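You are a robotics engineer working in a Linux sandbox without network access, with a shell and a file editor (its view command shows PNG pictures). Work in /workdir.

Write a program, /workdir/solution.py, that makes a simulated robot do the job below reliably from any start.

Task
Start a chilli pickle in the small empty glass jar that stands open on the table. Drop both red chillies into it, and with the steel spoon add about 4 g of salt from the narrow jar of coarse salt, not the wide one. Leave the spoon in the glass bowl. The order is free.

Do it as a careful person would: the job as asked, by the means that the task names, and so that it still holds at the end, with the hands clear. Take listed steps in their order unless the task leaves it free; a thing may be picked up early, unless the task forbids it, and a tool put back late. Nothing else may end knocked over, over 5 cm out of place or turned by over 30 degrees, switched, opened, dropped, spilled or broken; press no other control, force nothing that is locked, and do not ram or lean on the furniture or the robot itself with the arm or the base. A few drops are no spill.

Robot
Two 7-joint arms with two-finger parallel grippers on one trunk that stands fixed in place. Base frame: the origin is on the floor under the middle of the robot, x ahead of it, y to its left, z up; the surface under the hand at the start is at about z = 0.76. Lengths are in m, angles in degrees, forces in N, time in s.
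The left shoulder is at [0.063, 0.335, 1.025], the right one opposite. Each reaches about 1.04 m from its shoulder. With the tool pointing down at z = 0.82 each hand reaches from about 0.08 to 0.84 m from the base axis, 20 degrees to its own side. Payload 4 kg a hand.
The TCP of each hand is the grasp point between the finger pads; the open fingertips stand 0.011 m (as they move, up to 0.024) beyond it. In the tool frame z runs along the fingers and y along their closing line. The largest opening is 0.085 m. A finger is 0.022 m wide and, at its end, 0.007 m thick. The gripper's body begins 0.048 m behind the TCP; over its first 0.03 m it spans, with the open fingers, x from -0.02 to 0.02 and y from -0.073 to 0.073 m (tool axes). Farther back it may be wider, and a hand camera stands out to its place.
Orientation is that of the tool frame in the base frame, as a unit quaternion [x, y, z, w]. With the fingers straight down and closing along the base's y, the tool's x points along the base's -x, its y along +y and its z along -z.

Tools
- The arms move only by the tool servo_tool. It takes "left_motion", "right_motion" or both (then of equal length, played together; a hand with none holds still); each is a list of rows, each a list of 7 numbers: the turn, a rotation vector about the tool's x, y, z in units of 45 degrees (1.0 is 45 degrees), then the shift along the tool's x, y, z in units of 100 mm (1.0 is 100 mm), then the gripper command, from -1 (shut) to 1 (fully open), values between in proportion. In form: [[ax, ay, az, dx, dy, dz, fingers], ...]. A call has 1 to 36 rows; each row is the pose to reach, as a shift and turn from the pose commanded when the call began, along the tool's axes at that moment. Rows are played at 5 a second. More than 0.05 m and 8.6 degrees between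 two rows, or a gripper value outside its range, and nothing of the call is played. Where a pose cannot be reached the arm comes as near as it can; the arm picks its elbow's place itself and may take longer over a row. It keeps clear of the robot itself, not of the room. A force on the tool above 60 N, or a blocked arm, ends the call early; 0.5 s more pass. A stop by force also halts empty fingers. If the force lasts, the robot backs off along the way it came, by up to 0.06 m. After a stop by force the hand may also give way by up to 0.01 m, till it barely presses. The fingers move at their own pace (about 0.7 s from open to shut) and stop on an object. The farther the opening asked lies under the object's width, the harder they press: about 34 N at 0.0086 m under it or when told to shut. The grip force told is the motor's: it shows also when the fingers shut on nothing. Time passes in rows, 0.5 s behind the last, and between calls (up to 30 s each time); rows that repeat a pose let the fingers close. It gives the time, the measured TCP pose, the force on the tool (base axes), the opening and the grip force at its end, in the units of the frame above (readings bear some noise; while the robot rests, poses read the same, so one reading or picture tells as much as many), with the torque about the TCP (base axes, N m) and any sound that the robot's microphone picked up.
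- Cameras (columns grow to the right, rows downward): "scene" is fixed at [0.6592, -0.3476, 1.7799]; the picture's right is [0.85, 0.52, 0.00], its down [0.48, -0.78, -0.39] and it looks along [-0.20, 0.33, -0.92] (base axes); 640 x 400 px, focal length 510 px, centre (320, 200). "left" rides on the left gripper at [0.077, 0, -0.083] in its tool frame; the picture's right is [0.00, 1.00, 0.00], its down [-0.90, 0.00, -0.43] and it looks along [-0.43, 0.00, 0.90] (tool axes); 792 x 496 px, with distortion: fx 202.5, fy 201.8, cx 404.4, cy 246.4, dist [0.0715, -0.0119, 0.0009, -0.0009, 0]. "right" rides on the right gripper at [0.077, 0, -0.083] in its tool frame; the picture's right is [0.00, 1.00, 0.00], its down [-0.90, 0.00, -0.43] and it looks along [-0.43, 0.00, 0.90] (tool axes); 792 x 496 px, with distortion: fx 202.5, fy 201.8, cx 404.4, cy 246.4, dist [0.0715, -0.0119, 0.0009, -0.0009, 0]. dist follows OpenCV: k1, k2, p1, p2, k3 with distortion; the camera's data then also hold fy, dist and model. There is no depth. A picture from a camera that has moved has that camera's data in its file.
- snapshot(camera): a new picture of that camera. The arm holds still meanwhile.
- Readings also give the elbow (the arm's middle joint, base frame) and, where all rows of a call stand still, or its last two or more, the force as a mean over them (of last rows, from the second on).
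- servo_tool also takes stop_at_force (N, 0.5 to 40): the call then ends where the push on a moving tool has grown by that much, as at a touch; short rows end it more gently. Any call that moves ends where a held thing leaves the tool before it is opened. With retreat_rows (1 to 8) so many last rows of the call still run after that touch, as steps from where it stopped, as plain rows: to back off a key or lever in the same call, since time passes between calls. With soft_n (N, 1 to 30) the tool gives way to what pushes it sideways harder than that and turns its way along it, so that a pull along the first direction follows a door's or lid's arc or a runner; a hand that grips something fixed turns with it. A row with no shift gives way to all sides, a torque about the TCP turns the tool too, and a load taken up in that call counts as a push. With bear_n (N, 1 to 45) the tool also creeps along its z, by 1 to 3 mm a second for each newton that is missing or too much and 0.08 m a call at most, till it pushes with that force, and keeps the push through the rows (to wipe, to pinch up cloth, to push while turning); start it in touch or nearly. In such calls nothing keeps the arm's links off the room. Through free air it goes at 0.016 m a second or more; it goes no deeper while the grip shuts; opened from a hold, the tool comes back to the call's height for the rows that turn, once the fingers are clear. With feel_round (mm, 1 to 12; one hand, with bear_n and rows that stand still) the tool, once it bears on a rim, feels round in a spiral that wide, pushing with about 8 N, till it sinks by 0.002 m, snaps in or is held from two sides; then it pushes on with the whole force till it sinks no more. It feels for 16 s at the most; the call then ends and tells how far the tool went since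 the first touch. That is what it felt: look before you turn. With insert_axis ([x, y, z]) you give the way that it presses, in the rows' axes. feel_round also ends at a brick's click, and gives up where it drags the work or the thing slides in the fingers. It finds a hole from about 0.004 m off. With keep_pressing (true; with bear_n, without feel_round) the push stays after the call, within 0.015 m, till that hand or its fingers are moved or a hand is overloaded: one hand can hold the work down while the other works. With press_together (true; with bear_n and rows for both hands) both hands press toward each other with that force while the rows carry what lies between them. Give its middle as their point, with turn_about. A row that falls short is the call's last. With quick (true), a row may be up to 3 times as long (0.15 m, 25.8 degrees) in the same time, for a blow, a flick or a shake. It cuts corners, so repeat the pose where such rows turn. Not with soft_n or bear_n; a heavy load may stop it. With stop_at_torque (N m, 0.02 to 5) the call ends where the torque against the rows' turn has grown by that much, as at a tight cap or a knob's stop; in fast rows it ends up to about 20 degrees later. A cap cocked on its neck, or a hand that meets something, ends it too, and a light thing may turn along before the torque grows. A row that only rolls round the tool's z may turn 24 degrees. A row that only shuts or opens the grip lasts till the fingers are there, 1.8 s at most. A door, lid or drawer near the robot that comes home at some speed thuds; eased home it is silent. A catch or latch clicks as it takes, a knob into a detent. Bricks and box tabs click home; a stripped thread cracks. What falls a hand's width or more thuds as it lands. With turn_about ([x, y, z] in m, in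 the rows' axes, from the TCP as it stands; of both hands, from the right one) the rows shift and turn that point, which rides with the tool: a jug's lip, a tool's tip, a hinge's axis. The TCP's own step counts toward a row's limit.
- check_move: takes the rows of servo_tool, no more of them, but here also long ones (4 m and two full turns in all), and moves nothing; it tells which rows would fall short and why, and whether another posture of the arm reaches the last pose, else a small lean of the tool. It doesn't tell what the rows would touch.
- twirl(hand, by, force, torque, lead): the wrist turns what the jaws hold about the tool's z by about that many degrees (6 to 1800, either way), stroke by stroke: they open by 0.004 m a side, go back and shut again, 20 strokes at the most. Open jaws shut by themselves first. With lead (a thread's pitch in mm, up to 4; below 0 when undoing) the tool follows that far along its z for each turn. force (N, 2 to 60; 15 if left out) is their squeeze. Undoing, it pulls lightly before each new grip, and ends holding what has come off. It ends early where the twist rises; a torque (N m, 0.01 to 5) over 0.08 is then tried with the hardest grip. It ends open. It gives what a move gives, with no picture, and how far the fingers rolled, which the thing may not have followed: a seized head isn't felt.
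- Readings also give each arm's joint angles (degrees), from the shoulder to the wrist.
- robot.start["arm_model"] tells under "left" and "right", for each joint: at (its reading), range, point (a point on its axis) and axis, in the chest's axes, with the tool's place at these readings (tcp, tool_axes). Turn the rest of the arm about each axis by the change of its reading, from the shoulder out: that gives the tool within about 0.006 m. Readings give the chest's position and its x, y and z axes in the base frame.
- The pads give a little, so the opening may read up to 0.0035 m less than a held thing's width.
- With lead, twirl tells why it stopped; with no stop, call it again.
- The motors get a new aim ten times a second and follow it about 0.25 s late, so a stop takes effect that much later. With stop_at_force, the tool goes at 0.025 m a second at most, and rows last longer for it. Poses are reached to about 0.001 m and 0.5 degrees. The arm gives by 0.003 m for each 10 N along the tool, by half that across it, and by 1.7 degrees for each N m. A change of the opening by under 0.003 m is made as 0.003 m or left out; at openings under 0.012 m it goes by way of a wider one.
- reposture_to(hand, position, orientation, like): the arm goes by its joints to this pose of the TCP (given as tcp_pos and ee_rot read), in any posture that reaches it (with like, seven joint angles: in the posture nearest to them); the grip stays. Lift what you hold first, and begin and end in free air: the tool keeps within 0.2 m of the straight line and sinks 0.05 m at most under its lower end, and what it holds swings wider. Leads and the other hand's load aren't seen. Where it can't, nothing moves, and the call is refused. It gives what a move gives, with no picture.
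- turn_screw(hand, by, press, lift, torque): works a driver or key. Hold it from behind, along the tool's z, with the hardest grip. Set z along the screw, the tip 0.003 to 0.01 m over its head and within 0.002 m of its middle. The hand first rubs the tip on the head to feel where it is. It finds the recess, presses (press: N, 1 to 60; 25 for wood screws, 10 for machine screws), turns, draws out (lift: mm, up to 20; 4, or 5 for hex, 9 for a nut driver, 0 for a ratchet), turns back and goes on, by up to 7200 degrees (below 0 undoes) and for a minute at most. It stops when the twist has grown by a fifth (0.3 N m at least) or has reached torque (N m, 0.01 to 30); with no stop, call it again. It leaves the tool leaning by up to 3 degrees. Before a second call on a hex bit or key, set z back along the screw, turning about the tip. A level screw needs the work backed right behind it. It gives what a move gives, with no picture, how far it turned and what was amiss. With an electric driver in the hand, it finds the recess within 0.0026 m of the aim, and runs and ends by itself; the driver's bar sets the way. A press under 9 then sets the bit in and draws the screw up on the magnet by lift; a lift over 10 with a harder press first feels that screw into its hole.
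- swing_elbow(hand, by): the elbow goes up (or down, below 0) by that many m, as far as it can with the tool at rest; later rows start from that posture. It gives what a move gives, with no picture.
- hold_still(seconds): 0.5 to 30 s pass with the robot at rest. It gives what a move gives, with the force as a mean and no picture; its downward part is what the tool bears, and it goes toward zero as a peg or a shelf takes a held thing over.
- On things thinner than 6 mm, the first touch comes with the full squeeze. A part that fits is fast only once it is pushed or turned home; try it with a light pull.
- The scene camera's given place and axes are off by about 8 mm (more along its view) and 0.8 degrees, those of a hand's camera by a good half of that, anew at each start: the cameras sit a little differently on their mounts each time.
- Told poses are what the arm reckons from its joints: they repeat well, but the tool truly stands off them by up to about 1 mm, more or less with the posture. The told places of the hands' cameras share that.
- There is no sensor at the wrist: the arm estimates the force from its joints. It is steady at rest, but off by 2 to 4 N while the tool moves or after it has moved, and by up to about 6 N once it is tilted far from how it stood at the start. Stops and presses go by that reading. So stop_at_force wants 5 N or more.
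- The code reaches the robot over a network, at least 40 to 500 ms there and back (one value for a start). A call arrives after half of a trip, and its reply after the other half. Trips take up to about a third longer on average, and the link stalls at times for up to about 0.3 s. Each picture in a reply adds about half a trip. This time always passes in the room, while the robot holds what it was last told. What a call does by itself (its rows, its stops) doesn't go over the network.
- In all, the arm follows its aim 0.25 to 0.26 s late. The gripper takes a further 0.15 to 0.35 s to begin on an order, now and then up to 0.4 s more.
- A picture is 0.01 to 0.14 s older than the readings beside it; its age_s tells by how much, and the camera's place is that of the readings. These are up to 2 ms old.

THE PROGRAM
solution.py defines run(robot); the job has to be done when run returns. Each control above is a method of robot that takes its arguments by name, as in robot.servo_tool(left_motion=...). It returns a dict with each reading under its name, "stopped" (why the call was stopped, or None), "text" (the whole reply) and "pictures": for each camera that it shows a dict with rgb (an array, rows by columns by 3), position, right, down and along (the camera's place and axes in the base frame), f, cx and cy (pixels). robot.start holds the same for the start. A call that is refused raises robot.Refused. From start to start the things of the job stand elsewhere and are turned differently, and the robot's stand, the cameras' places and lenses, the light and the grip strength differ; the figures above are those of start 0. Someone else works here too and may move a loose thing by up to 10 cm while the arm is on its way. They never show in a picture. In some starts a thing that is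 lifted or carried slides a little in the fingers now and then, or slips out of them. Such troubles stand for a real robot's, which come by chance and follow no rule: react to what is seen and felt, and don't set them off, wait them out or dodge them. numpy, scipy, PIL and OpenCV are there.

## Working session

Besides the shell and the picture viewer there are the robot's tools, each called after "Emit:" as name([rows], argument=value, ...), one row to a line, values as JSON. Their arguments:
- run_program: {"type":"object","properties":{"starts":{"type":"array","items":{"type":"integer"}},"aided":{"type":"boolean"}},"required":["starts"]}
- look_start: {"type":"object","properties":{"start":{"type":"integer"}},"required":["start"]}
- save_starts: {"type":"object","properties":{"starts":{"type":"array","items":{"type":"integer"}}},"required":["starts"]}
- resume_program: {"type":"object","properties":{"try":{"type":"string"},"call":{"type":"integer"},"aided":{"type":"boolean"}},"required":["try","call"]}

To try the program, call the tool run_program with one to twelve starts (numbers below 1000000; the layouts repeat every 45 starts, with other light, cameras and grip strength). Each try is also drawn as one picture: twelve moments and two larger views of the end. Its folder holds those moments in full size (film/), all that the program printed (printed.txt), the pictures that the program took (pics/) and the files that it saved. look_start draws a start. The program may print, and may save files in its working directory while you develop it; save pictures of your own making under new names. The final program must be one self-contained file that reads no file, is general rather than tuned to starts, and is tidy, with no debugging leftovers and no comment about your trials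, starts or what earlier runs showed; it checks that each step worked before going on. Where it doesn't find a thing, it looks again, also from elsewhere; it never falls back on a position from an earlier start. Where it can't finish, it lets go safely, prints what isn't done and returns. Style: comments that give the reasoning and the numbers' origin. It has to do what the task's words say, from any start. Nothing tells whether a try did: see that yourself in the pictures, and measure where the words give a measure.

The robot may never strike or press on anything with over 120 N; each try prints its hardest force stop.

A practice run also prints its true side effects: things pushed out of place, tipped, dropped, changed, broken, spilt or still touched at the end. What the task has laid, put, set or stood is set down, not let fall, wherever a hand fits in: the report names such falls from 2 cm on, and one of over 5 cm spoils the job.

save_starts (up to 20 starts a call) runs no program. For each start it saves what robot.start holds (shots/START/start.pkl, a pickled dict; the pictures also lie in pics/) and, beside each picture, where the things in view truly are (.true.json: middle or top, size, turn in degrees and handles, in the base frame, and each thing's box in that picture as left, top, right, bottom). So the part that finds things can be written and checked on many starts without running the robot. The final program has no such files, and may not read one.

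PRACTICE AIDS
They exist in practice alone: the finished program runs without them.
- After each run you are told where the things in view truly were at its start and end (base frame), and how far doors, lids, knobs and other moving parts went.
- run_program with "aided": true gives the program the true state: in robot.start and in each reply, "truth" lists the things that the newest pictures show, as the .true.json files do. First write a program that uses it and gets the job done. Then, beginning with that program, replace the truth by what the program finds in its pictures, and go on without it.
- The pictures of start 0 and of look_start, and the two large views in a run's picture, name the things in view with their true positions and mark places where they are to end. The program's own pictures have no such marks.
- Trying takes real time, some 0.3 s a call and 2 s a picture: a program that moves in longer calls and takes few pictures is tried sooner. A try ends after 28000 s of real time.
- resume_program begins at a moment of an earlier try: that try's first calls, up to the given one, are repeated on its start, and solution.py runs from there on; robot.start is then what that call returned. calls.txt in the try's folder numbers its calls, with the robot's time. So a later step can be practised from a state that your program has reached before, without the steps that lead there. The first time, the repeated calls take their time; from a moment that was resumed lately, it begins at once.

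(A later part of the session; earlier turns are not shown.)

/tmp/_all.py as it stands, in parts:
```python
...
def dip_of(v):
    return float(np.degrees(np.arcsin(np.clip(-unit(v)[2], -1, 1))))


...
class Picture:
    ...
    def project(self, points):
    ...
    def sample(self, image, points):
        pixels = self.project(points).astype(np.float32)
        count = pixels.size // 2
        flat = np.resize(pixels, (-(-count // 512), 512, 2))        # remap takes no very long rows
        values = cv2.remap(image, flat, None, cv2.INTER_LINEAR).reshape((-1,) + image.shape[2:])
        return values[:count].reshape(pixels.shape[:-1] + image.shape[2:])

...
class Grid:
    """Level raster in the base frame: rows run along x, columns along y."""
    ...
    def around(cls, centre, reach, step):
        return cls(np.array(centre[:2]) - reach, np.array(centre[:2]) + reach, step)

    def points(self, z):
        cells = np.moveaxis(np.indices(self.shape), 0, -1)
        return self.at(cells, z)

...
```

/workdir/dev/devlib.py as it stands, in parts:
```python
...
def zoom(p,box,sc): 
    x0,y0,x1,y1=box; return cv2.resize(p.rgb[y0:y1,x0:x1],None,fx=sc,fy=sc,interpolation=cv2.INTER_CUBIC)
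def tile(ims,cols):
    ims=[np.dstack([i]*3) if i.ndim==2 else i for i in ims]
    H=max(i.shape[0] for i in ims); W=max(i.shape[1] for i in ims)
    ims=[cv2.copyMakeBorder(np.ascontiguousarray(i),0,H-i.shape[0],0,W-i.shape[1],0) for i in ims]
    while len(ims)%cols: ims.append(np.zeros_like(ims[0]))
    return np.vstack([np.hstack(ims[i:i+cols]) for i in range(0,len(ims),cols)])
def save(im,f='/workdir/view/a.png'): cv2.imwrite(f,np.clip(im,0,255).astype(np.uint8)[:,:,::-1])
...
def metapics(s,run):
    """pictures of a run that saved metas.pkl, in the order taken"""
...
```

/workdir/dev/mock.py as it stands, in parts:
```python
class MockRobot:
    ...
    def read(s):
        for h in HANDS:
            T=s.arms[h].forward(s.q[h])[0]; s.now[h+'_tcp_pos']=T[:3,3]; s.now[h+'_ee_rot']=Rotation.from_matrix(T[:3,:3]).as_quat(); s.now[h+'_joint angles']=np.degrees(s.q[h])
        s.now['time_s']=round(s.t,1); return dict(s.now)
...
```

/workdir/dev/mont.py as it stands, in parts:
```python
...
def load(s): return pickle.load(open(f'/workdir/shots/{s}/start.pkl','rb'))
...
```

```bash
cd /workdir; cat runs/018_start19/log.txt | cut -c1-230
```

```text
      pic 0 left 0.0  ['__init__', '__init__', '__init__']
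      pic 1 right 0.0  ['__init__', '__init__', '__init__']
      pic 2 left 5.5  ['look_from', 'survey', 'look_around']
      pic 3 right 11.0  ['look_from', 'survey', 'look_around']
      pic 4 right 12.9  ['look_from', 'survey', 'look_around']
      pic 5 left 16.1  ['look_from', 'survey', 'look_around']
salt jar [0.7413 0.2977 0.8835] 0.5
glass bowl [0.6392 0.1574 0.8114] 0.4
empty jar [0.791  0.0335 0.878 ] 0.62
   cand [ 0.359 -0.282  0.766] len 0.058 w 0.0107 str 2.44
   cand [ 0.381 -0.177  0.766] len 0.072 w 0.0128 str 2.23
   spoon [6.653  6.6859 0.0581 0.0004] 0.54
STEP look over the table 16.1
      pic 6 left 30.6  ['view', 'still_there', 'spoon_still_there']
   check glass bowl [0.6384 0.1573 0.8114] [-0.0008 -0.0001  0.    ] 0.57 dip 82 [[0.638, 0.158, 0.787]]
   spoon [ 5.9513  6.4838  0.0612 -0.0006] 0.34
   grasp left spoon 0.0129 31.0 [-0.4, -0.3, 1.6] 35.3
      pic 7 right 53.0  ['view', 'still_there', 'spoon_still_there']
   check glass bowl [0.6396 0.1578 0.8114] [0.0012 0.0005 0.    ] 0.51 dip 39 [[0.638, 0.158, 0.787]]
   spoon [214.1981   6.3698   0.0619   0.0005] 0.35
   grasp right spoon 0.0015 23.9 [1.8, -0.7, 0.6] 58.1
   elbow right [0.017 0.103 0.015] [-16.  47.  -9. 102. -88.  78.  59.] (np.float64(0.000806008890297782), np.float64(0.2235794481529388)) 66.4
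      pic 8 left 69.4  ['look_from', 'show_spoon', 'add_salt']
   held spoon 0.196 [ 0.0019  0.     -0.0114  1.0048 -0.1189] 0.47 [0.0049 0.0044 0.1566]
      pic 9 left 75.3  ['view', 'still_there', 'come_to']
   check salt jar [0.7408 0.2976 0.8835] [-0.0006 -0.0001  0.    ] 0.59 dip 30 [[0.74, 0.298, 0.821]]
      pic 10 left 77.4  ['view', 'still_there', 'come_to']
   check salt jar [0.741  0.2975 0.8835] [ 0.0002 -0.0001  0.    ] 0.57 dip 27 [[0.74, 0.298, 0.821]]
   grasp left salt jar 0.0755 30.5 [-0.1, 1.3, 1.7] 80.7
      pic 11 left 82.9  ['see_held_jar', 'jar_sits_well', 'add_salt']
   held jar [ 0.0686 -0.0004 -0.0248 20.4142] 0.6 [0.6, 0.57, 0.59, 0.6, 0.29, 0.28, 0.29]
   camera in jar frame [-0.0516 -0.0004  0.0282]
   stations [0.1 0.2 0.6 1.4 1.9 2.1] [0.7  0.1  1.03] 0
      pic 12 left 87.7  ['see_held_jar', 'jar_sits_well', 'add_salt']
   held jar [ 0.069  -0.0006 -0.0249 20.6295] 0.68 [0.67, 0.68, 0.68, 0.67, 0.33, 0.68, 0.67]
   camera in jar frame [-0.0515 -0.0006  0.0279]
      pic 13 left 92.3  ['bring_spoon', 'add_salt', 'insist']
   held spoon 0.067 [ 0.0022 -0.0001 -0.0061  1.4953 -0.4534] 0.45 [0.0066 0.0052 0.1618]
      pic 14 left 94.1  ['weigh_by_eye', 'fill_spoon', 'add_salt']
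   held spoon 0.081 [ 0.0017 -0.0001 -0.0083  1.1388  0.1314] 0.47 [0.0051 0.0035 0.1597]
   LOAD False 0.0 94.1
      pic 15 left 99.5  ['weigh_by_eye', 'fill_spoon', 'add_salt']
   held spoon 0.082 [ 0.0034 -0.     -0.0129  0.7765  0.0256] 0.48 [0.0057 0.0039 0.1551]
   LOAD True 2.37 99.5
   scooped 0.0723 heap 0.0675
      pic 16 left 105.2  ['weigh_by_eye', 'fill_spoon', 'add_salt']
   held spoon 0.081 [ 0.0043 -0.     -0.0137  0.6407 -0.155 ] 0.43 [0.0061 0.0044 0.1543]
   LOAD True 5.26 105.2
   scooped 0.0719 heap 0.0638
      pic 17 left 109.9  ['weigh_by_eye', 'fill_spoon', 'add_salt']
   held spoon 0.081 [ 0.0043  0.     -0.0133  0.7222 -0.0134] 0.49 [0.0064 0.0041 0.1547]
   LOAD False 3.01 109.9
   shed 40.434
      pic 18 right 113.7  ['view', 'still_there', 'come_to']
   check empty jar [0.7906 0.0324 0.878 ] [-0.0004 -0.0011  0.    ] 0.62 dip 37 [[0.79, 0.034, 0.819]]
      pic 19 right 115.4  ['view', 'still_there', 'come_to']
   check empty jar [0.7895 0.0343 0.878 ] [-0.0011  0.0019  0.    ] 0.16 dip 20 [[0.79, 0.034, 0.819]]
      pic 20 right 123.6 count ['view', 'count_salt', 'empty_spoon']
   top view [0.7872 0.0292 0.878 ] 0.74 [[0.787, 0.03, 0.819]]
   SALT load 3.01 counted 3.239631717111581 total 3.24 123.6
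      pic 21 left 123.6  ['see_held_jar', 'jar_sits_well', 'add_salt']
   held jar [ 0.0694  0.     -0.0247 20.896 ] 0.67 [0.67, 0.67, 0.67, 0.67, 0.67, 0.67, 0.31]
   camera in jar frame [-0.0517  0.      0.0279]
      pic 22 left 131.0  ['bring_spoon', 'add_salt', 'insist']
   held spoon 0.067 [ 0.0047  0.0002 -0.0107 -1.4451 -0.3614] 0.5 [0.0005 0.0052 0.1572]
      pic 23 left 132.9  ['weigh_by_eye', 'fill_spoon', 'add_salt']
   held spoon 0.081 [ 0.0049 -0.0001 -0.0127 -1.8429  0.2375] 0.47 [-0.0005  0.0032  0.1552]
   LOAD False 0.0 132.9
      pic 24 left 138.0  ['weigh_by_eye', 'fill_spoon', 'add_salt']
   held spoon 0.081 [ 0.0046  0.0001 -0.0085 -1.407  -0.1398] 0.47 [0.0004 0.0045 0.1595]
   LOAD True 1.0 138.0
   scooped 0.0653 heap 0.0633
      pic 25 right 142.0  ['view', 'still_there', 'come_to']
   check empty jar [0.7928 0.026  0.878 ] [ 0.0056 -0.0032  0.    ] 0.03 dip 36 [[0.847, 0.069, 0.819]]
      pic 26 right 142.0  ['view', 'find_again', 'come_to']
      pic 27 right 143.4  ['view', 'find_again', 'come_to']
   again empty jar [0.7027 0.0361 0.878 ] 0.32 [0.37] [[0.851, 0.072, 0.819]]
      pic 28 right 144.9  ['view', 'find_again', 'come_to']
   again empty jar [0.853  0.0722 0.878 ] 0.28 [0.36, 0.57] [[0.854, 0.074, 0.819]]
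   elbow right [-0.01   0.065  0.017] [   1.   55.  -14.   85. -118.   52.   62.] (np.float64(0.0008453207803504515), np.float64(0.19514505862267223)) 148.2
      pic 29 right 148.2  ['view', 'still_there', 'come_to']
   check empty jar [0.8546 0.0728 0.878 ] [0.0016 0.0007 0.    ] 0.7 dip 36 [[0.854, 0.074, 0.819]]
      pic 30 right 150.1  ['view', 'still_there', 'come_to']
   check empty jar [0.8552 0.0695 0.878 ] [ 0.0006 -0.0033  0.    ] 0.26 dip 20 [[0.854, 0.074, 0.819]]
      pic 31 right 158.0 count ['view', 'count_salt', 'empty_spoon']
   top view [0.855  0.0726 0.878 ] 0.63 [[0.854, 0.074, 0.819]]
   SALT load 1.00 counted 5.442711113121228 total 5.00 158.0
STEP add the salt 158.0
      pic 32 left 167.2  ['see_held_jar', 'put_salt_jar_back', 'return_salt_jar']
   held jar [ 0.067  -0.0006 -0.0227 21.4099] 0.6 [0.6, 0.6, 0.6, 0.6, 0.29, 0.29, 0.6]
      pic 33 left 170.7  ['see_held_jar', 'put_salt_jar_back', 'return_salt_jar']
   held jar [ 0.0669 -0.0006 -0.0223 21.1986] 0.6 [0.6, 0.6, 0.6, 0.6, 0.6, 0.55, 0.6]
   LATE left 0.0039 0.6 174.3
   LATE left 0.0039 0.7 175.4
   LATE left 0.0039 0.8 176.4
   set down True None [-0.00120173  0.00021616  0.00193942] [0.6, 1.3, 6.0]
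   LATE left 0.0041 0.8 180.0
   LATE left 0.0038 0.7 181.0
   LATE left 0.0039 0.7 182.1
      pic 34 left 185.3  ['view', 'still_there', 'put_salt_jar_back']
   check salt jar [0.7414 0.2973 0.8835] [ 0.0004 -0.0002  0.001 ] 0.78 dip 43 [[0.741, 0.298, 0.821]]
STEP put the salt jar back 186.6
      pic 35 left 191.5  ['look_from', 'show_spoon', 'lay_spoon_down']
   held spoon 0.198 [ 0.0051  0.     -0.0016 -8.6416 -0.211 ] 0.5 [-0.0201  0.0047  0.1645]
      pic 36 right 198.4  ['view', 'still_there', 'come_to']
   check glass bowl [0.6409 0.1605 0.8114] [0.0014 0.0027 0.    ] 0.58 dip 37 [[0.639, 0.159, 0.787]]
      pic 37 right 207.2  ['view', 'still_there', 'spoon_still_there']
   check glass bowl [0.6405 0.1625 0.8114] [-0.0004  0.002   0.    ] 0.52 dip 40 [[0.64, 0.162, 0.787]]
   spoon [217.4861   6.5491   0.0608   0.0005] 0.34
STEP leave the spoon in the glass bowl 207.2
   pinch plans [(np.float64(14.7), 'left'), (np.float64(8.1), 'right')]
      pic 38 right 214.1 pod ['view', 'pick_chilli', 'add_chillies']
   cand [ 0.358 -0.282  0.766] len 0.063 w 0.0094 str 2.55
   cand [ 0.383 -0.179  0.766] len 0.070 w 0.0105 str 2.69
   pod [ 0.3587 -0.2835  0.7645] [array([ 0.3585, -0.283 ,  0.7645])] (0.0, (1, 0, 0)) [[0.383, -0.184, 0.763], [0.357, -0.279, 0.764], [0.509, -0.273, 0.763], [0.508, -0.335, 0.763], [0.509, -0.203, 0.764]]
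   grasp right chilli 0.01 30.0 [-0.6, -0.3, 1.7] 218.3
      pic 39 right 224.9  ['view', 'still_there', 'come_to']
   check empty jar [0.8543 0.0742 0.878 ] [-0.0007  0.0017  0.    ] 0.71 dip 57 [[0.854, 0.074, 0.819]]
      pic 40 right 227.4  ['view', 'still_there', 'come_to']
   check empty jar [0.8549 0.0741 0.878 ] [ 0.0005 -0.0001  0.    ] 0.64 dip 64 [[0.854, 0.074, 0.819]]
      pic 41 right 233.0 dropped ['view', 'still_there', 'chilli_went_in']
   check empty jar [0.8548 0.0735 0.878 ] [-0.0001 -0.0006  0.    ] 0.79 dip 66 [[0.854, 0.074, 0.819]]
   dropped 0 257 [[0.383, -0.184, 0.763], [0.861, 0.081, 0.793]]
   pinch plans [(np.float64(13.2), 'left'), (np.float64(9.0), 'right')]
      pic 42 right 238.4 pod ['view', 'pick_chilli', 'add_chillies']
   cand [ 0.382 -0.178  0.766] len 0.071 w 0.0117 str 2.73
   pod [ 0.3817 -0.177   0.7645] [array([ 0.3823, -0.1781,  0.7645])] (0.0, (1, 0, 0)) [[0.383, -0.184, 0.763], [0.861, 0.081, 0.793], [0.509, -0.203, 0.764], [0.509, -0.273, 0.763], [0.508, -0.335, 0.763]]
   grasp right chilli 0.0092 31.1 [1.2, 0.1, 0.9] 243.0
      pic 43 right 249.7  ['view', 'still_there', 'come_to']
   check empty jar [0.8547 0.0749 0.878 ] [-0.0001  0.0014  0.    ] 0.71 dip 57 [[0.854, 0.074, 0.819]]
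      pic 44 right 252.2  ['view', 'still_there', 'come_to']
   check empty jar [0.855  0.0743 0.878 ] [ 0.0003 -0.0006  0.    ] 0.65 dip 64 [[0.854, 0.074, 0.819]]
      pic 45 right 257.6 dropped ['view', 'still_there', 'chilli_went_in']
   check empty jar [0.8544 0.074  0.878 ] [-0.0006 -0.0004  0.    ] 0.79 dip 66 [[0.854, 0.074, 0.819]]
   dropped 0 496 [[0.863, 0.08, 0.806], [0.861, 0.081, 0.793]]
STEP drop both red chillies in 257.6
STEP clear the hands 261.4
```

View /workdir/runs/018_start19/film.png

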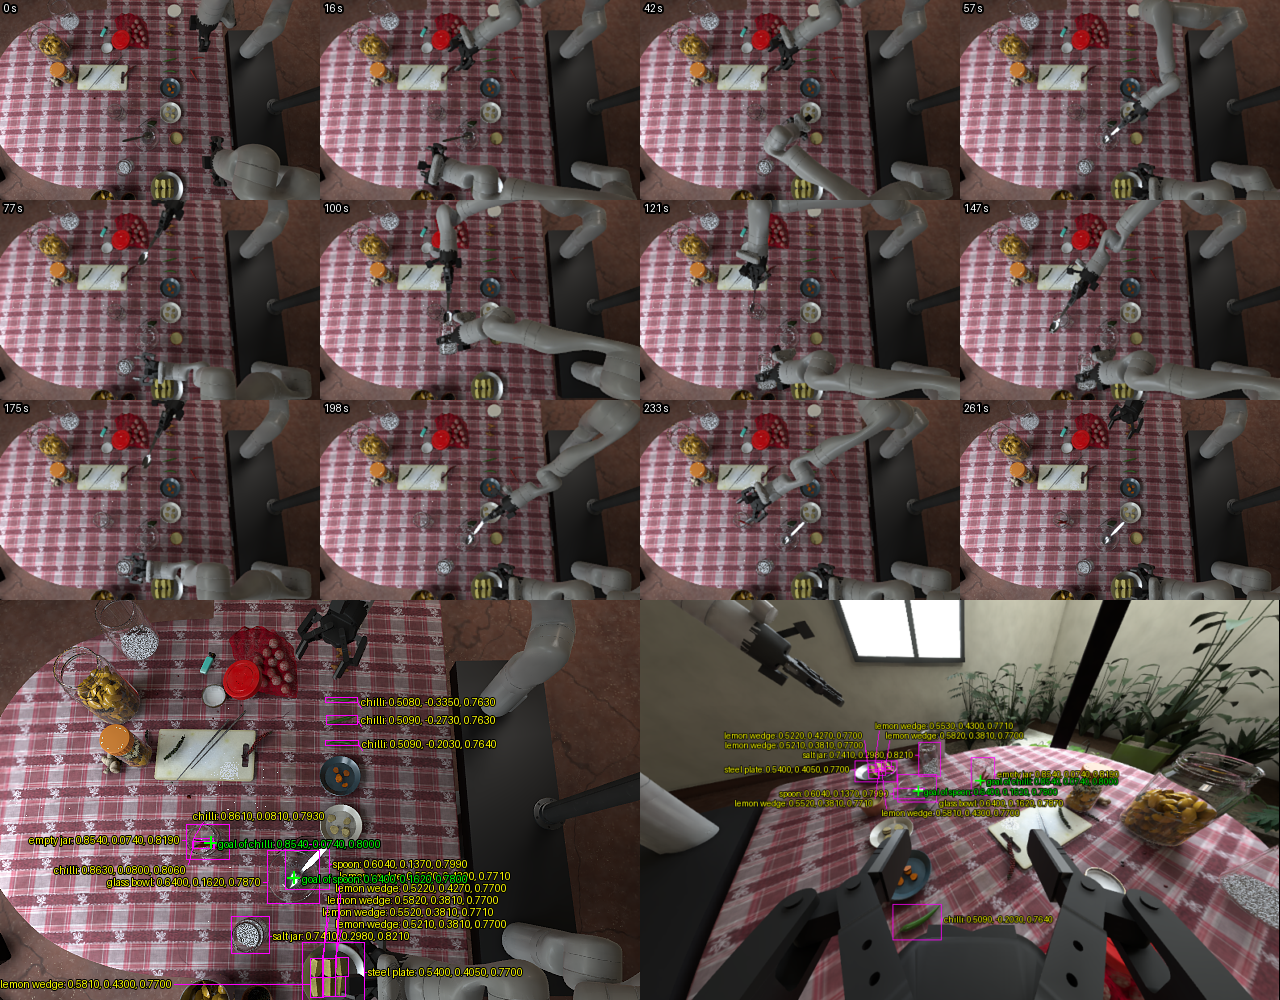

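```bash
cd /workdir && for s in 13 14 17; do echo == $s; grep -E "empty jar|SALT|LOAD|MISHAP|BARRED|shed|scooped|held spoon" runs/018_start$s/log.txt | cut -c1-170; done
```

```text
== 13
empty jar [0.8774 0.0144 0.878 ] 0.52
   held spoon 0.184 [ 0.0012  0.     -0.0167 -1.1683 -0.3995] 0.44 [-0.0022  0.0052  0.1513]
   held spoon 0.056 [ 0.0012  0.     -0.0145 -0.5135 -0.9924] 0.5 [-0.0003  0.0069  0.1534]
   held spoon 0.07 [ 0.0012  0.0001 -0.0154 -0.8875 -0.4588] 0.39 [-0.0014  0.0054  0.1525]
   LOAD False 0.0 101.6
   held spoon 0.068 [ 0.0013  0.0001 -0.0153 -0.9603 -0.3638] 0.35 [-0.0015  0.0051  0.1526]
   LOAD True 3.8 107.1
   scooped 0.0723 heap 0.0647
   check empty jar [0.8765 0.0143 0.878 ] [-0.0009 -0.0001  0.    ] 0.77 dip 36 [[0.878, 0.015, 0.819]]
   check empty jar [0.8778 0.0135 0.878 ] [ 0.0013 -0.0007  0.    ] 0.38 dip 20 [[0.878, 0.015, 0.819]]
   SALT load 3.80 counted 3.4133611599691713 total 3.41 123.8
   held spoon 0.056 [ 0.0006  0.0001 -0.0139 -0.3617 -1.0821] 0.5 [-0.0005  0.0073  0.154 ]
   held spoon 0.07 [ 0.0011 -0.0002 -0.0155 -0.93   -0.3245] 0.4 [-0.0017  0.0047  0.1525]
   LOAD False 0.0 136.4
   held spoon 0.069 [ 0.0001  0.0001 -0.0151 -0.6729 -0.4548] 0.39 [-0.0018  0.0055  0.1529]
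   LOAD True 0.86 142.0
   scooped 0.0658 heap 0.0641
   check empty jar [0.8766 0.0163 0.878 ] [-0.0002 -0.0001  0.    ] 0.7 dip 36 [[0.878, 0.017, 0.819]]
   check empty jar [0.8772 0.0151 0.878 ] [ 0.0006 -0.0012  0.    ] 0.34 dip 20 [[0.878, 0.017, 0.819]]
   SALT load 0.86 counted 4.077554404402427 total 4.08 158.2
   held spoon 0.184 [ 0.0013  0.0001 -0.0158 -1.4548 -0.6683] 0.46 [-0.003   0.006   0.1521]
   check empty jar [0.878  0.0171 0.878 ] [0.0014 0.0005 0.    ] 0.69 dip 57 [[0.878, 0.017, 0.819]]
   check empty jar [0.8782 0.0176 0.878 ] [0.0002 0.0006 0.    ] 0.67 dip 65 [[0.878, 0.017, 0.819]]
   check empty jar [0.878  0.0178 0.878 ] [-0.0002  0.0002  0.    ] 0.77 dip 67 [[0.878, 0.017, 0.819]]
   check empty jar [0.8765 0.017  0.878 ] [-0.0015 -0.0008  0.    ] 0.69 dip 57 [[0.878, 0.017, 0.819]]
   check empty jar [0.8767 0.0168 0.878 ] [ 0.0002 -0.0002  0.    ] 0.68 dip 64 [[0.878, 0.017, 0.819]]
   check empty jar [0.8768 0.0166 0.878 ] [ 0.0001 -0.0002  0.    ] 0.76 dip 67 [[0.878, 0.017, 0.819]]
== 14
empty jar [ 0.6571 -0.0293  0.878 ] 0.5
   held spoon 0.185 [-0.0005 -0.0001 -0.0172 -0.9523 -0.0359] 0.56 [-0.0032  0.004   0.1508]
   held spoon 0.063 [-0.0008  0.0001 -0.0134  0.1752 -1.1134] 0.6 [-0.0003  0.0073  0.1545]
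   held spoon 0.075 [-0.      0.0001 -0.0146 -0.7357 -0.1536] 0.48 [-0.0022  0.0045  0.1534]
   LOAD False 0.04 94.7
   held spoon 0.074 [ 0.0008 -0.0002 -0.0151 -1.1844 -0.2208] 0.45 [-0.0026  0.0045  0.1528]
   LOAD True 2.48 99.9
   scooped 0.0722 heap 0.0673
   held spoon 0.074 [ 0.0009  0.0002 -0.0101 -1.3361 -0.0156] 0.4 [-0.003   0.0042  0.1579]
   LOAD True 5.24 105.2
   scooped 0.0716 heap 0.0636
   held spoon 0.075 [ 0.0017  0.0001 -0.0049 -4.6111 -0.1359] 0.5 [-0.0118  0.0045  0.1625]
   LOAD False 2.09 109.8
   shed 40.434
   held spoon 0.075 [ 0.0018  0.0001 -0.0038 -4.819   0.1142] 0.47 [-0.0124  0.0037  0.1636]
   LOAD True 3.79 115.1
   scooped 0.0683 heap 0.0628
   check empty jar [ 0.6582 -0.0307  0.878 ] [ 0.0011 -0.0013  0.    ] 0.48 dip 35 [[0.657, -0.029, 0.819]]
   check empty jar [ 0.6622 -0.0404  0.878 ] [ 0.004  -0.0097  0.    ] 0.21 dip 20 [[0.657, -0.029, 0.819]]
   check empty jar [ 0.6621 -0.0402  0.878 ] [-0.0001  0.0002  0.    ] 0.21 dip 21 [[0.657, -0.029, 0.819]]
   SALT load 3.79 counted 3.238908354203417 total 3.24 130.5
   held spoon 0.062 [ 0.0021  0.0006 -0.0005 -4.1842 -0.5682] 0.56 [-0.0101  0.0062  0.167 ]
   held spoon 0.075 [ 0.0027  0.0002 -0.0012 -4.8028 -0.1163] 0.46 [-0.0114  0.0045  0.1662]
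   LOAD False 0.03 140.5
   held spoon 0.075 [ 0.0035  0.0001 -0.0014 -5.0753 -0.1655] 0.45 [-0.0114  0.0046  0.166 ]
   LOAD True 0.3 145.9
   scooped 0.0643 heap 0.0637
   held spoon 0.074 [ 0.0024  0.0001 -0.0011 -4.6792 -0.2611] 0.46 [-0.0113  0.0049  0.1663]
   LOAD True 0.99 151.2
   scooped 0.0649 heap 0.0633
   check empty jar [0.6404 0.0161 0.878 ] [-0.0097  0.0113  0.    ] 0.15 dip 35 [[0.641, 0.045, 0.819]]
   again empty jar [ 0.5293 -0.1025  0.878 ] 0.29 [0.32] [[0.639, 0.044, 0.819]]
   again empty jar [0.6395 0.0428 0.878 ] 0.38 [0.32, 0.57] [[0.638, 0.044, 0.819]]
   check empty jar [0.6373 0.042  0.878 ] [-0.0022 -0.0008  0.    ] 0.53 dip 35 [[0.636, 0.043, 0.819]]
   check empty jar [0.6358 0.0413 0.878 ] [-0.0016 -0.0007  0.    ] 0.18 dip 20 [[0.636, 0.042, 0.819]]
   SALT load 0.99 counted 4.532089400402167 total 4.53 171.5
   held spoon 0.185 [ 0.0014  0.0002 -0.0011 -4.7601 -0.5741] 0.54 [-0.0126  0.0059  0.1663]
   check empty jar [0.6376 0.0303 0.878 ] [ 0.0116 -0.0084  0.    ] 0.21 dip 56 [[0.65, 0.017, 0.819]]
   again empty jar [ 0.5258 -0.011   0.878 ] 0.71 [0.71] [[0.653, 0.016, 0.819]]
   again empty jar [ 0.5257 -0.011   0.878 ] 0.57 [0.71, 0.01] [[0.657, 0.014, 0.819]]
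   again empty jar [ 0.5258 -0.011   0.878 ] 0.41 [0.71, 0.01, 0.0] [[0.664, 0.012, 0.819]]
   again empty jar [ 0.4824 -0.066   0.878 ] 0.49 [0.53, 0.0, 0.0] [[0.668, 0.011, 0.819]]
   again empty jar [0.6643 0.0121 0.878 ] 0.27 [0.63, 0.63, 0.55] [[0.668, 0.011, 0.819]]
   check empty jar [0.6695 0.0108 0.878 ] [ 0.0052 -0.0013  0.    ] 0.68 dip 56 [[0.67, 0.01, 0.819]]
   check empty jar [0.6701 0.0103 0.878 ] [ 0.0006 -0.0004  0.    ] 0.72 dip 56 [[0.671, 0.01, 0.819]]
   check empty jar [0.676  0.0092 0.878 ] [ 0.0058 -0.0012  0.    ] 0.67 dip 63 [[0.677, 0.008, 0.819]]
   check empty jar [0.6753 0.0093 0.878 ] [-0.0007  0.0001  0.    ] 0.66 dip 61 [[0.677, 0.009, 0.819]]
   check empty jar [0.6822 0.0049 0.878 ] [ 0.007  -0.0044  0.    ] 0.71 dip 66 [[0.684, 0.005, 0.819]]
   check empty jar [0.6823 0.0046 0.878 ] [ 0.0001 -0.0002  0.    ] 0.7 dip 64 [[0.683, 0.005, 0.819]]
   check empty jar [0.6888 0.0103 0.878 ] [0.0064 0.0057 0.    ] 0.13 dip 58 [[0.721, -0.002, 0.819]]
   again empty jar [ 0.7217 -0.0026  0.878 ] 0.54 [0.6] [[0.721, -0.002, 0.819]]
   again empty jar [ 0.7197 -0.0029  0.878 ] 0.43 [0.59, 0.68] [[0.719, -0.002, 0.819]]
   check empty jar [ 0.7195 -0.0036  0.878 ] [-0.0003 -0.0007  0.    ] 0.72 dip 57 [[0.719, -0.003, 0.819]]
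   check empty jar [ 0.7192 -0.0035  0.878 ] [-0.0002  0.0001  0.    ] 0.64 dip 66 [[0.719, -0.003, 0.819]]
   check empty jar [ 0.7235 -0.0041  0.878 ] [ 0.0043 -0.0006  0.    ] 0.73 dip 67 [[0.723, -0.004, 0.819]]
   check empty jar [ 0.7231 -0.0042  0.878 ] [-0.0004 -0.0001  0.    ] 0.72 dip 66 [[0.723, -0.004, 0.819]]
== 17
empty jar [0.81   0.0702 0.878 ] 0.55
   held spoon 0.187 [ 0.0014  0.     -0.0224 -0.6293 -0.1977] 0.46 [-0.0004  0.0046  0.1456]
   held spoon 0.06 [ 0.0013  0.0002 -0.0199 -0.1204 -0.6729] 0.53 [0.0009 0.0062 0.148 ]
   held spoon 0.074 [ 0.0016  0.     -0.0213 -0.7393 -0.3788] 0.47 [-0.0005  0.0051  0.1466]
   LOAD False 0.0 106.9
   held spoon 0.074 [ 0.0027 -0.     -0.0219 -1.1759 -0.2862] 0.41 [-0.0008  0.0048  0.1461]
   LOAD True 2.61 112.1
   scooped 0.0723 heap 0.0671
   check empty jar [0.8109 0.069  0.878 ] [ 0.0008 -0.0012  0.    ] 0.61 dip 35 [[0.81, 0.071, 0.819]]
   check empty jar [0.8102 0.0682 0.878 ] [-0.0007 -0.0008  0.    ] 0.12 dip 18 [[0.81, 0.071, 0.819]]
   SALT load 2.61 counted 2.5889006942392365 total 2.59 127.1
   held spoon 0.059 [ 0.0036  0.     -0.0112 -3.1727 -0.5551] 0.47 [-0.0057  0.0056  0.1564]
   held spoon 0.074 [ 0.0042  0.0001 -0.0129 -3.6395 -0.0997] 0.45 [-0.0064  0.0044  0.1547]
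   LOAD False 0.02 138.8
   held spoon 0.075 [ 0.0036 -0.     -0.0112 -3.6318 -0.1397] 0.45 [-0.0071  0.0044  0.1565]
   LOAD True 1.33 143.8
   scooped 0.0698 heap 0.0671
   check empty jar [0.8108 0.0687 0.878 ] [ 0.001  -0.0022  0.    ] 0.56 dip 33 [[0.81, 0.071, 0.819]]
   check empty jar [0.8093 0.0709 0.878 ] [-0.0015  0.0021  0.    ] 0.12 dip 19 [[0.81, 0.071, 0.819]]
   SALT load 1.33 counted 5.20662252347401 total 4.82 158.5
   held spoon 0.188 [ 0.0046  0.     -0.0072 -7.6544 -0.3839] 0.47 [-0.0178  0.0051  0.1593]
   check empty jar [0.8495 0.0919 0.878 ] [0.0114 0.0053 0.    ] 0.6 dip 56 [[0.85, 0.093, 0.819]]
   check empty jar [0.8504 0.0926 0.878 ] [0.0009 0.0007 0.    ] 0.7 dip 54 [[0.85, 0.093, 0.819]]
   check empty jar [0.8512 0.0921 0.878 ] [ 0.0007 -0.0005  0.    ] 0.67 dip 63 [[0.85, 0.093, 0.819]]
   check empty jar [0.8506 0.0922 0.878 ] [-0.0005  0.      0.    ] 0.77 dip 66 [[0.85, 0.093, 0.819]]
   check empty jar [0.8506 0.0924 0.878 ] [0.     0.0002 0.    ] 0.7 dip 56 [[0.85, 0.093, 0.819]]
   check empty jar [0.851  0.0923 0.878 ] [ 0.0004 -0.0001  0.    ] 0.66 dip 63 [[0.85, 0.093, 0.819]]
   check empty jar [0.8508 0.0921 0.878 ] [-0.0002 -0.0002  0.    ] 0.79 dip 66 [[0.85, 0.093, 0.819]]
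```

```bash
cd /workdir && cat > /tmp/w.py <<'EOF'
exec(open('/workdir/dev/devlib.py').read())
for d in sorted(glob.glob('/workdir/runs/01[1-8]_start*')):
    if not os.path.exists(d+'/metas.pkl'): continue
    M=pickle.load(open(d+'/metas.pkl','rb')); last=None; out=[]
    for m in M:
        t=[t for t in m['truth'] or [] if t['name']=='empty jar']
        if t:
            c=(*t[0]['centre'],t[0]['yaw'])
            if c!=last: out.append('%.0f:%s%s'%(m['time'],c,m['tag']))
            last=c
    print(os.path.basename(d),' '.join(out))
EOF
python3 /tmp/w.py
```

```text
012_start3 0:(0.633, -0.161, 0.819, -79.0)
012_start5 0:(0.87, -0.073, 0.819, 153.0) 171:(0.89, -0.069, 0.82, 149.0)count 175:(0.883, -0.067, 0.82, 147.0) 175:(0.878, -0.069, 0.82, 145.0) 179:(0.864, -0.073, 0.819, 148.0)empty 185:(0.88, -0.089, 0.82, 142.0)scoop 0.081 202:(0.888, -0.079, 0.82, 137.0)spill 204:(0.89, -0.069, 0.82, 134.0)spill 206:(0.883, -0.082, 0.82, 136.0)spill
012_start7 0:(0.849, -0.075, 0.819, -19.0) 164:(0.851, -0.071, 0.819, -12.0)count
012_start8 0:(0.635, -0.004, 0.819, 68.0)
013_start0 0:(0.629, -0.146, 0.819, -7.0)
013_start10 0:(0.638, -0.052, 0.819, 21.0)
013_start18 0:(0.996, 0.13, 0.819, -10.0)
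013_start2 0:(0.686, -0.063, 0.819, 106.0)
014_start0 0:(0.629, -0.146, 0.819, -7.0)
014_start10 0:(0.638, -0.052, 0.819, 21.0)
014_start18 0:(0.996, 0.13, 0.819, -10.0)
014_start2 0:(0.686, -0.063, 0.819, 106.0) 94:(0.683, -0.076, 0.819, 104.0)dropped
015_start11 0:(0.69, -0.06, 0.819, -105.0)
015_start12 0:(0.661, -0.008, 0.819, 75.0) 129:(0.661, 0.005, 0.819, 77.0)count 130:(0.661, 0.008, 0.819, 78.0)count 144:(0.662, 0.039, 0.819, 81.0) 148:(0.662, 0.039, 0.819, 82.0) 152:(0.661, 0.04, 0.819, 82.0) 158:(0.661, 0.044, 0.819, 84.0) 174:(0.66, 0.038, 0.819, 85.0)pod 185:(0.657, 0.042, 0.819, 89.0) 186:(0.657, 0.04, 0.819, 89.0) 188:(0.657, 0.039, 0.819, 90.0) 190:(0.657, 0.04, 0.819, 90.0) 193:(0.656, 0.043, 0.819, 91.0) 199:(0.654, 0.047, 0.819, 93.0)dropped 199:(0.655, 0.046, 0.819, 93.0) 204:(0.654, 0.047, 0.819, 94.0)pod 215:(0.654, 0.044, 0.819, 96.0) 218:(0.654, 0.046, 0.819, 97.0) 224:(0.652, 0.048, 0.819, 97.0)dropped
015_start5 0:(0.87, -0.073, 0.819, 153.0) 228:(0.852, -0.1, 0.82, 152.0)count 241:(0.823, -0.105, 0.82, 150.0) 244:(0.82, -0.106, 0.82, 147.0) 254:(0.808, -0.107, 0.819, 135.0) 257:(0.801, -0.102, 0.819, 134.0) 261:(0.804, -0.101, 0.82, 129.0) 269:(0.802, -0.107, 0.82, 123.0) 277:(0.84, -0.109, 0.82, 132.0)pod 290:(0.824, -0.111, 0.82, 132.0) 293:(0.821, -0.109, 0.82, 133.0) 295:(0.821, -0.102, 0.819, 141.0) 297:(0.817, -0.098, 0.819, 134.0) 297:(0.817, -0.099, 0.82, 135.0) 300:(0.81, -0.107, 0.819, 137.0) 300:(0.807, -0.109, 0.82, 138.0) 300:(0.807, -0.106, 0.82, 138.0) 308:(0.808, -0.11, 0.819, 138.0)dropped 314:(0.808, -0.11, 0.819, 139.0)pod 326:(0.814, -0.11, 0.819, 139.0) 326:(0.815, -0.109, 0.819, 139.0)
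015_start8 0:(0.635, -0.004, 0.819, 68.0)
016_start11 0:(0.69, -0.06, 0.819, -105.0)
016_start12 0:(0.661, -0.008, 0.819, 75.0)
016_start5 0:(0.87, -0.073, 0.819, 153.0)
016_start8 0:(0.635, -0.004, 0.819, 68.0)
017_start11 0:(0.69, -0.06, 0.819, -105.0)
017_start12 0:(0.661, -0.008, 0.819, 75.0)
017_start5 0:(0.87, -0.073, 0.819, 153.0)
017_start8 0:(0.635, -0.004, 0.819, 68.0)
018_start13 0:(0.878, 0.015, 0.819, -70.0) 124:(0.878, 0.017, 0.819, -70.0)count
018_start14 0:(0.657, -0.029, 0.819, 179.0) 129:(0.652, -0.003, 0.819, 180.0)count 130:(0.65, 0.005, 0.819, 180.0)count 130:(0.65, 0.006, 0.819, 180.0) 139:(0.645, 0.031, 0.819, -178.0) 140:(0.645, 0.032, 0.819, -177.0) 146:(0.643, 0.038, 0.819, -176.0) 151:(0.641, 0.045, 0.819, -175.0) 156:(0.641, 0.045, 0.819, -174.0) 158:(0.639, 0.044, 0.819, -174.0) 159:(0.638, 0.044, 0.819, -174.0) 161:(0.636, 0.043, 0.819, -174.0) 163:(0.636, 0.042, 0.819, -174.0) 172:(0.626, 0.039, 0.819, -174.0)count 185:(0.626, 0.034, 0.819, -175.0) 188:(0.631, 0.032, 0.819, -175.0) 196:(0.636, 0.029, 0.819, -175.0) 201:(0.635, 0.027, 0.819, -175.0) 206:(0.635, 0.026, 0.819, -174.0) 214:(0.638, 0.023, 0.819, -174.0) 224:(0.637, 0.02, 0.819, -178.0)pod 235:(0.65, 0.017, 0.819, -178.0) 236:(0.653, 0.016, 0.819, -178.0) 239:(0.657, 0.014, 0.819, -178.0) 242:(0.664, 0.012, 0.819, -178.0) 246:(0.668, 0.011, 0.819, -178.0) 253:(0.67, 0.01, 0.819, -178.0) 253:(0.671, 0.01, 0.819, -178.0) 256:(0.677, 0.008, 0.819, -178.0) 256:(0.677, 0.009, 0.819, -178.0) 262:(0.684, 0.005, 0.819, -177.0)dropped 262:(0.683, 0.005, 0.819, -177.0) 272:(0.697, 0.001, 0.819, -177.0)pod 285:(0.721, -0.002, 0.819, -176.0) 285:(0.72, -0.002, 0.819, -176.0) 287:(0.721, -0.002, 0.819, -176.0) 289:(0.719, -0.002, 0.819, -176.0) 291:(0.719, -0.003, 0.819, -175.0) 301:(0.723, -0.004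, 0.819, -175.0)dropped
018_start17 0:(0.81, 0.071, 0.819, 17.0) 158:(0.834, 0.084, 0.819, 17.0)count 158:(0.839, 0.087, 0.819, 17.0)count 170:(0.85, 0.093, 0.819, 17.0)
018_start19 0:(0.79, 0.034, 0.819, -134.0) 124:(0.787, 0.03, 0.819, -134.0)count 124:(0.788, 0.03, 0.819, -134.0) 131:(0.806, 0.042, 0.819, -133.0) 133:(0.813, 0.047, 0.819, -133.0) 138:(0.831, 0.059, 0.819, -133.0) 142:(0.847, 0.069, 0.819, -134.0) 142:(0.847, 0.07, 0.819, -133.0) 143:(0.851, 0.072, 0.819, -133.0) 145:(0.854, 0.074, 0.819, -133.0)
```

```bash
cd /workdir && cat > /tmp/w2.py <<'EOF'
exec(open('/workdir/dev/devlib.py').read())
ims=[]
for s in (19,17,14,13):
    P=metapics(s,'018')
    for p in P:
        if p.tag=='count':
            c=np.array([t for t in p.m['truth'] if t['name']=='empty jar'][0]['centre'])
            g=Grid.around(c,0.05,0.00025); im=p.sample(p.rgb,g.points(0.766))
            im=np.ascontiguousarray(im[::-1,::-1]); cv2.putText(im,'%d pic%d'%(s,p.k),(5,20),0,0.6,(255,255,0),2); ims.append(im)
save(tile(ims,4))
EOF
python3 /tmp/w2.py
```

```text
(no output)
```

View /workdir/view/a.png

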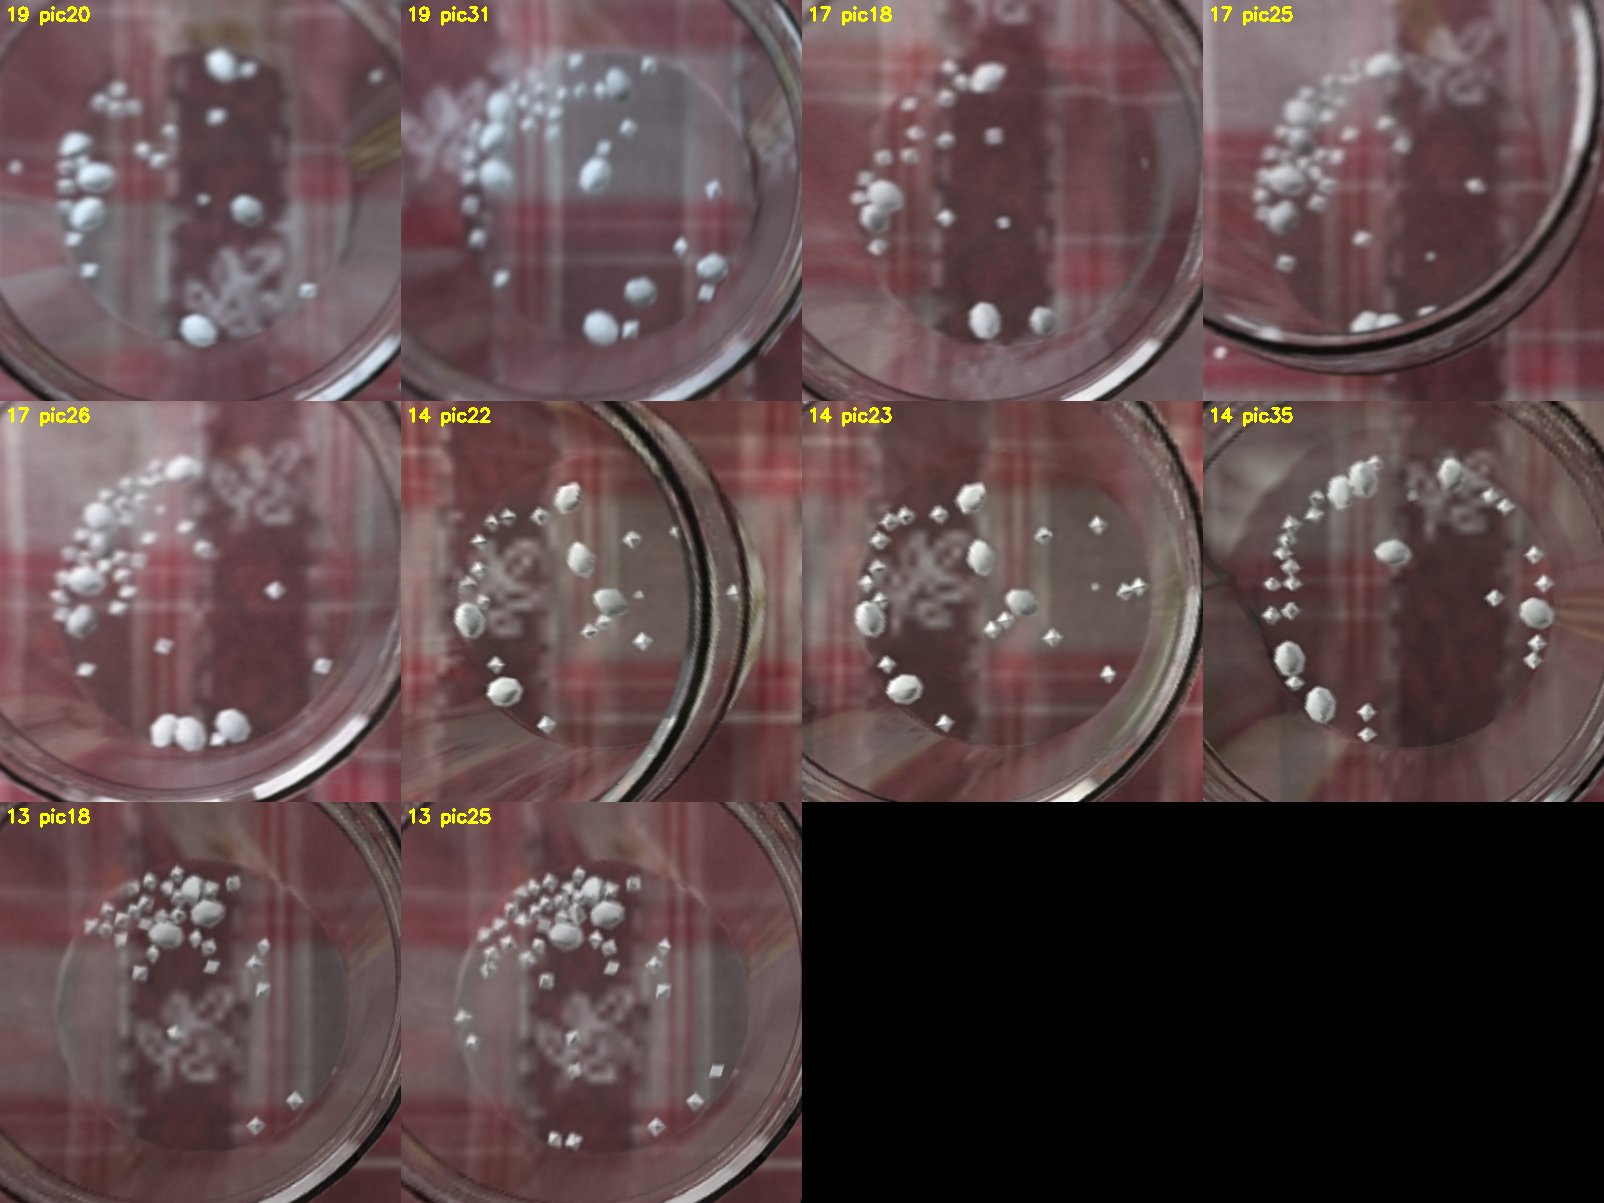

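```bash
cd /workdir && ls runs/015_start5 runs/018_start19; cat > /tmp/w3.py <<'EOF'
exec(open('/workdir/dev/devlib.py').read())
ims=[]
for s in (19,17,14,13):
    P=metapics(s,'018')
    for p in P:
        if 'empty_spoon' in p.m['chain'] and 'still_there' in p.m['chain']:
            c=np.array([t for t in p.m['truth'] if t['name']=='empty jar'][0]['centre'])
            d=dip_of(np.array([*c[:2],.878])-p.eye)
            u,v=p.project(c+[0,0,0.02]).astype(int)
            if len(ims)<12 and (d<25 or len(ims)%3==0):
                im=zoom(p,(u-75,v-85,u+75,v+85),2.6); cv2.putText(im,'%d pic%d dip %.0f'%(s,p.k,d),(5,20),0,0.6,(255,255,0),2); ims.append(im)
save(tile(ims,4))
EOF
python3 /tmp/w3.py
```

```text
runs/015_start5:
calls.txt
film
film.png
log.txt
metas.pkl
pics
printed.txt
solution.py

runs/018_start19:
calls.txt
film
film.png
log.txt
metas.pkl
moves.txt
pics
printed.txt
solution.py
```

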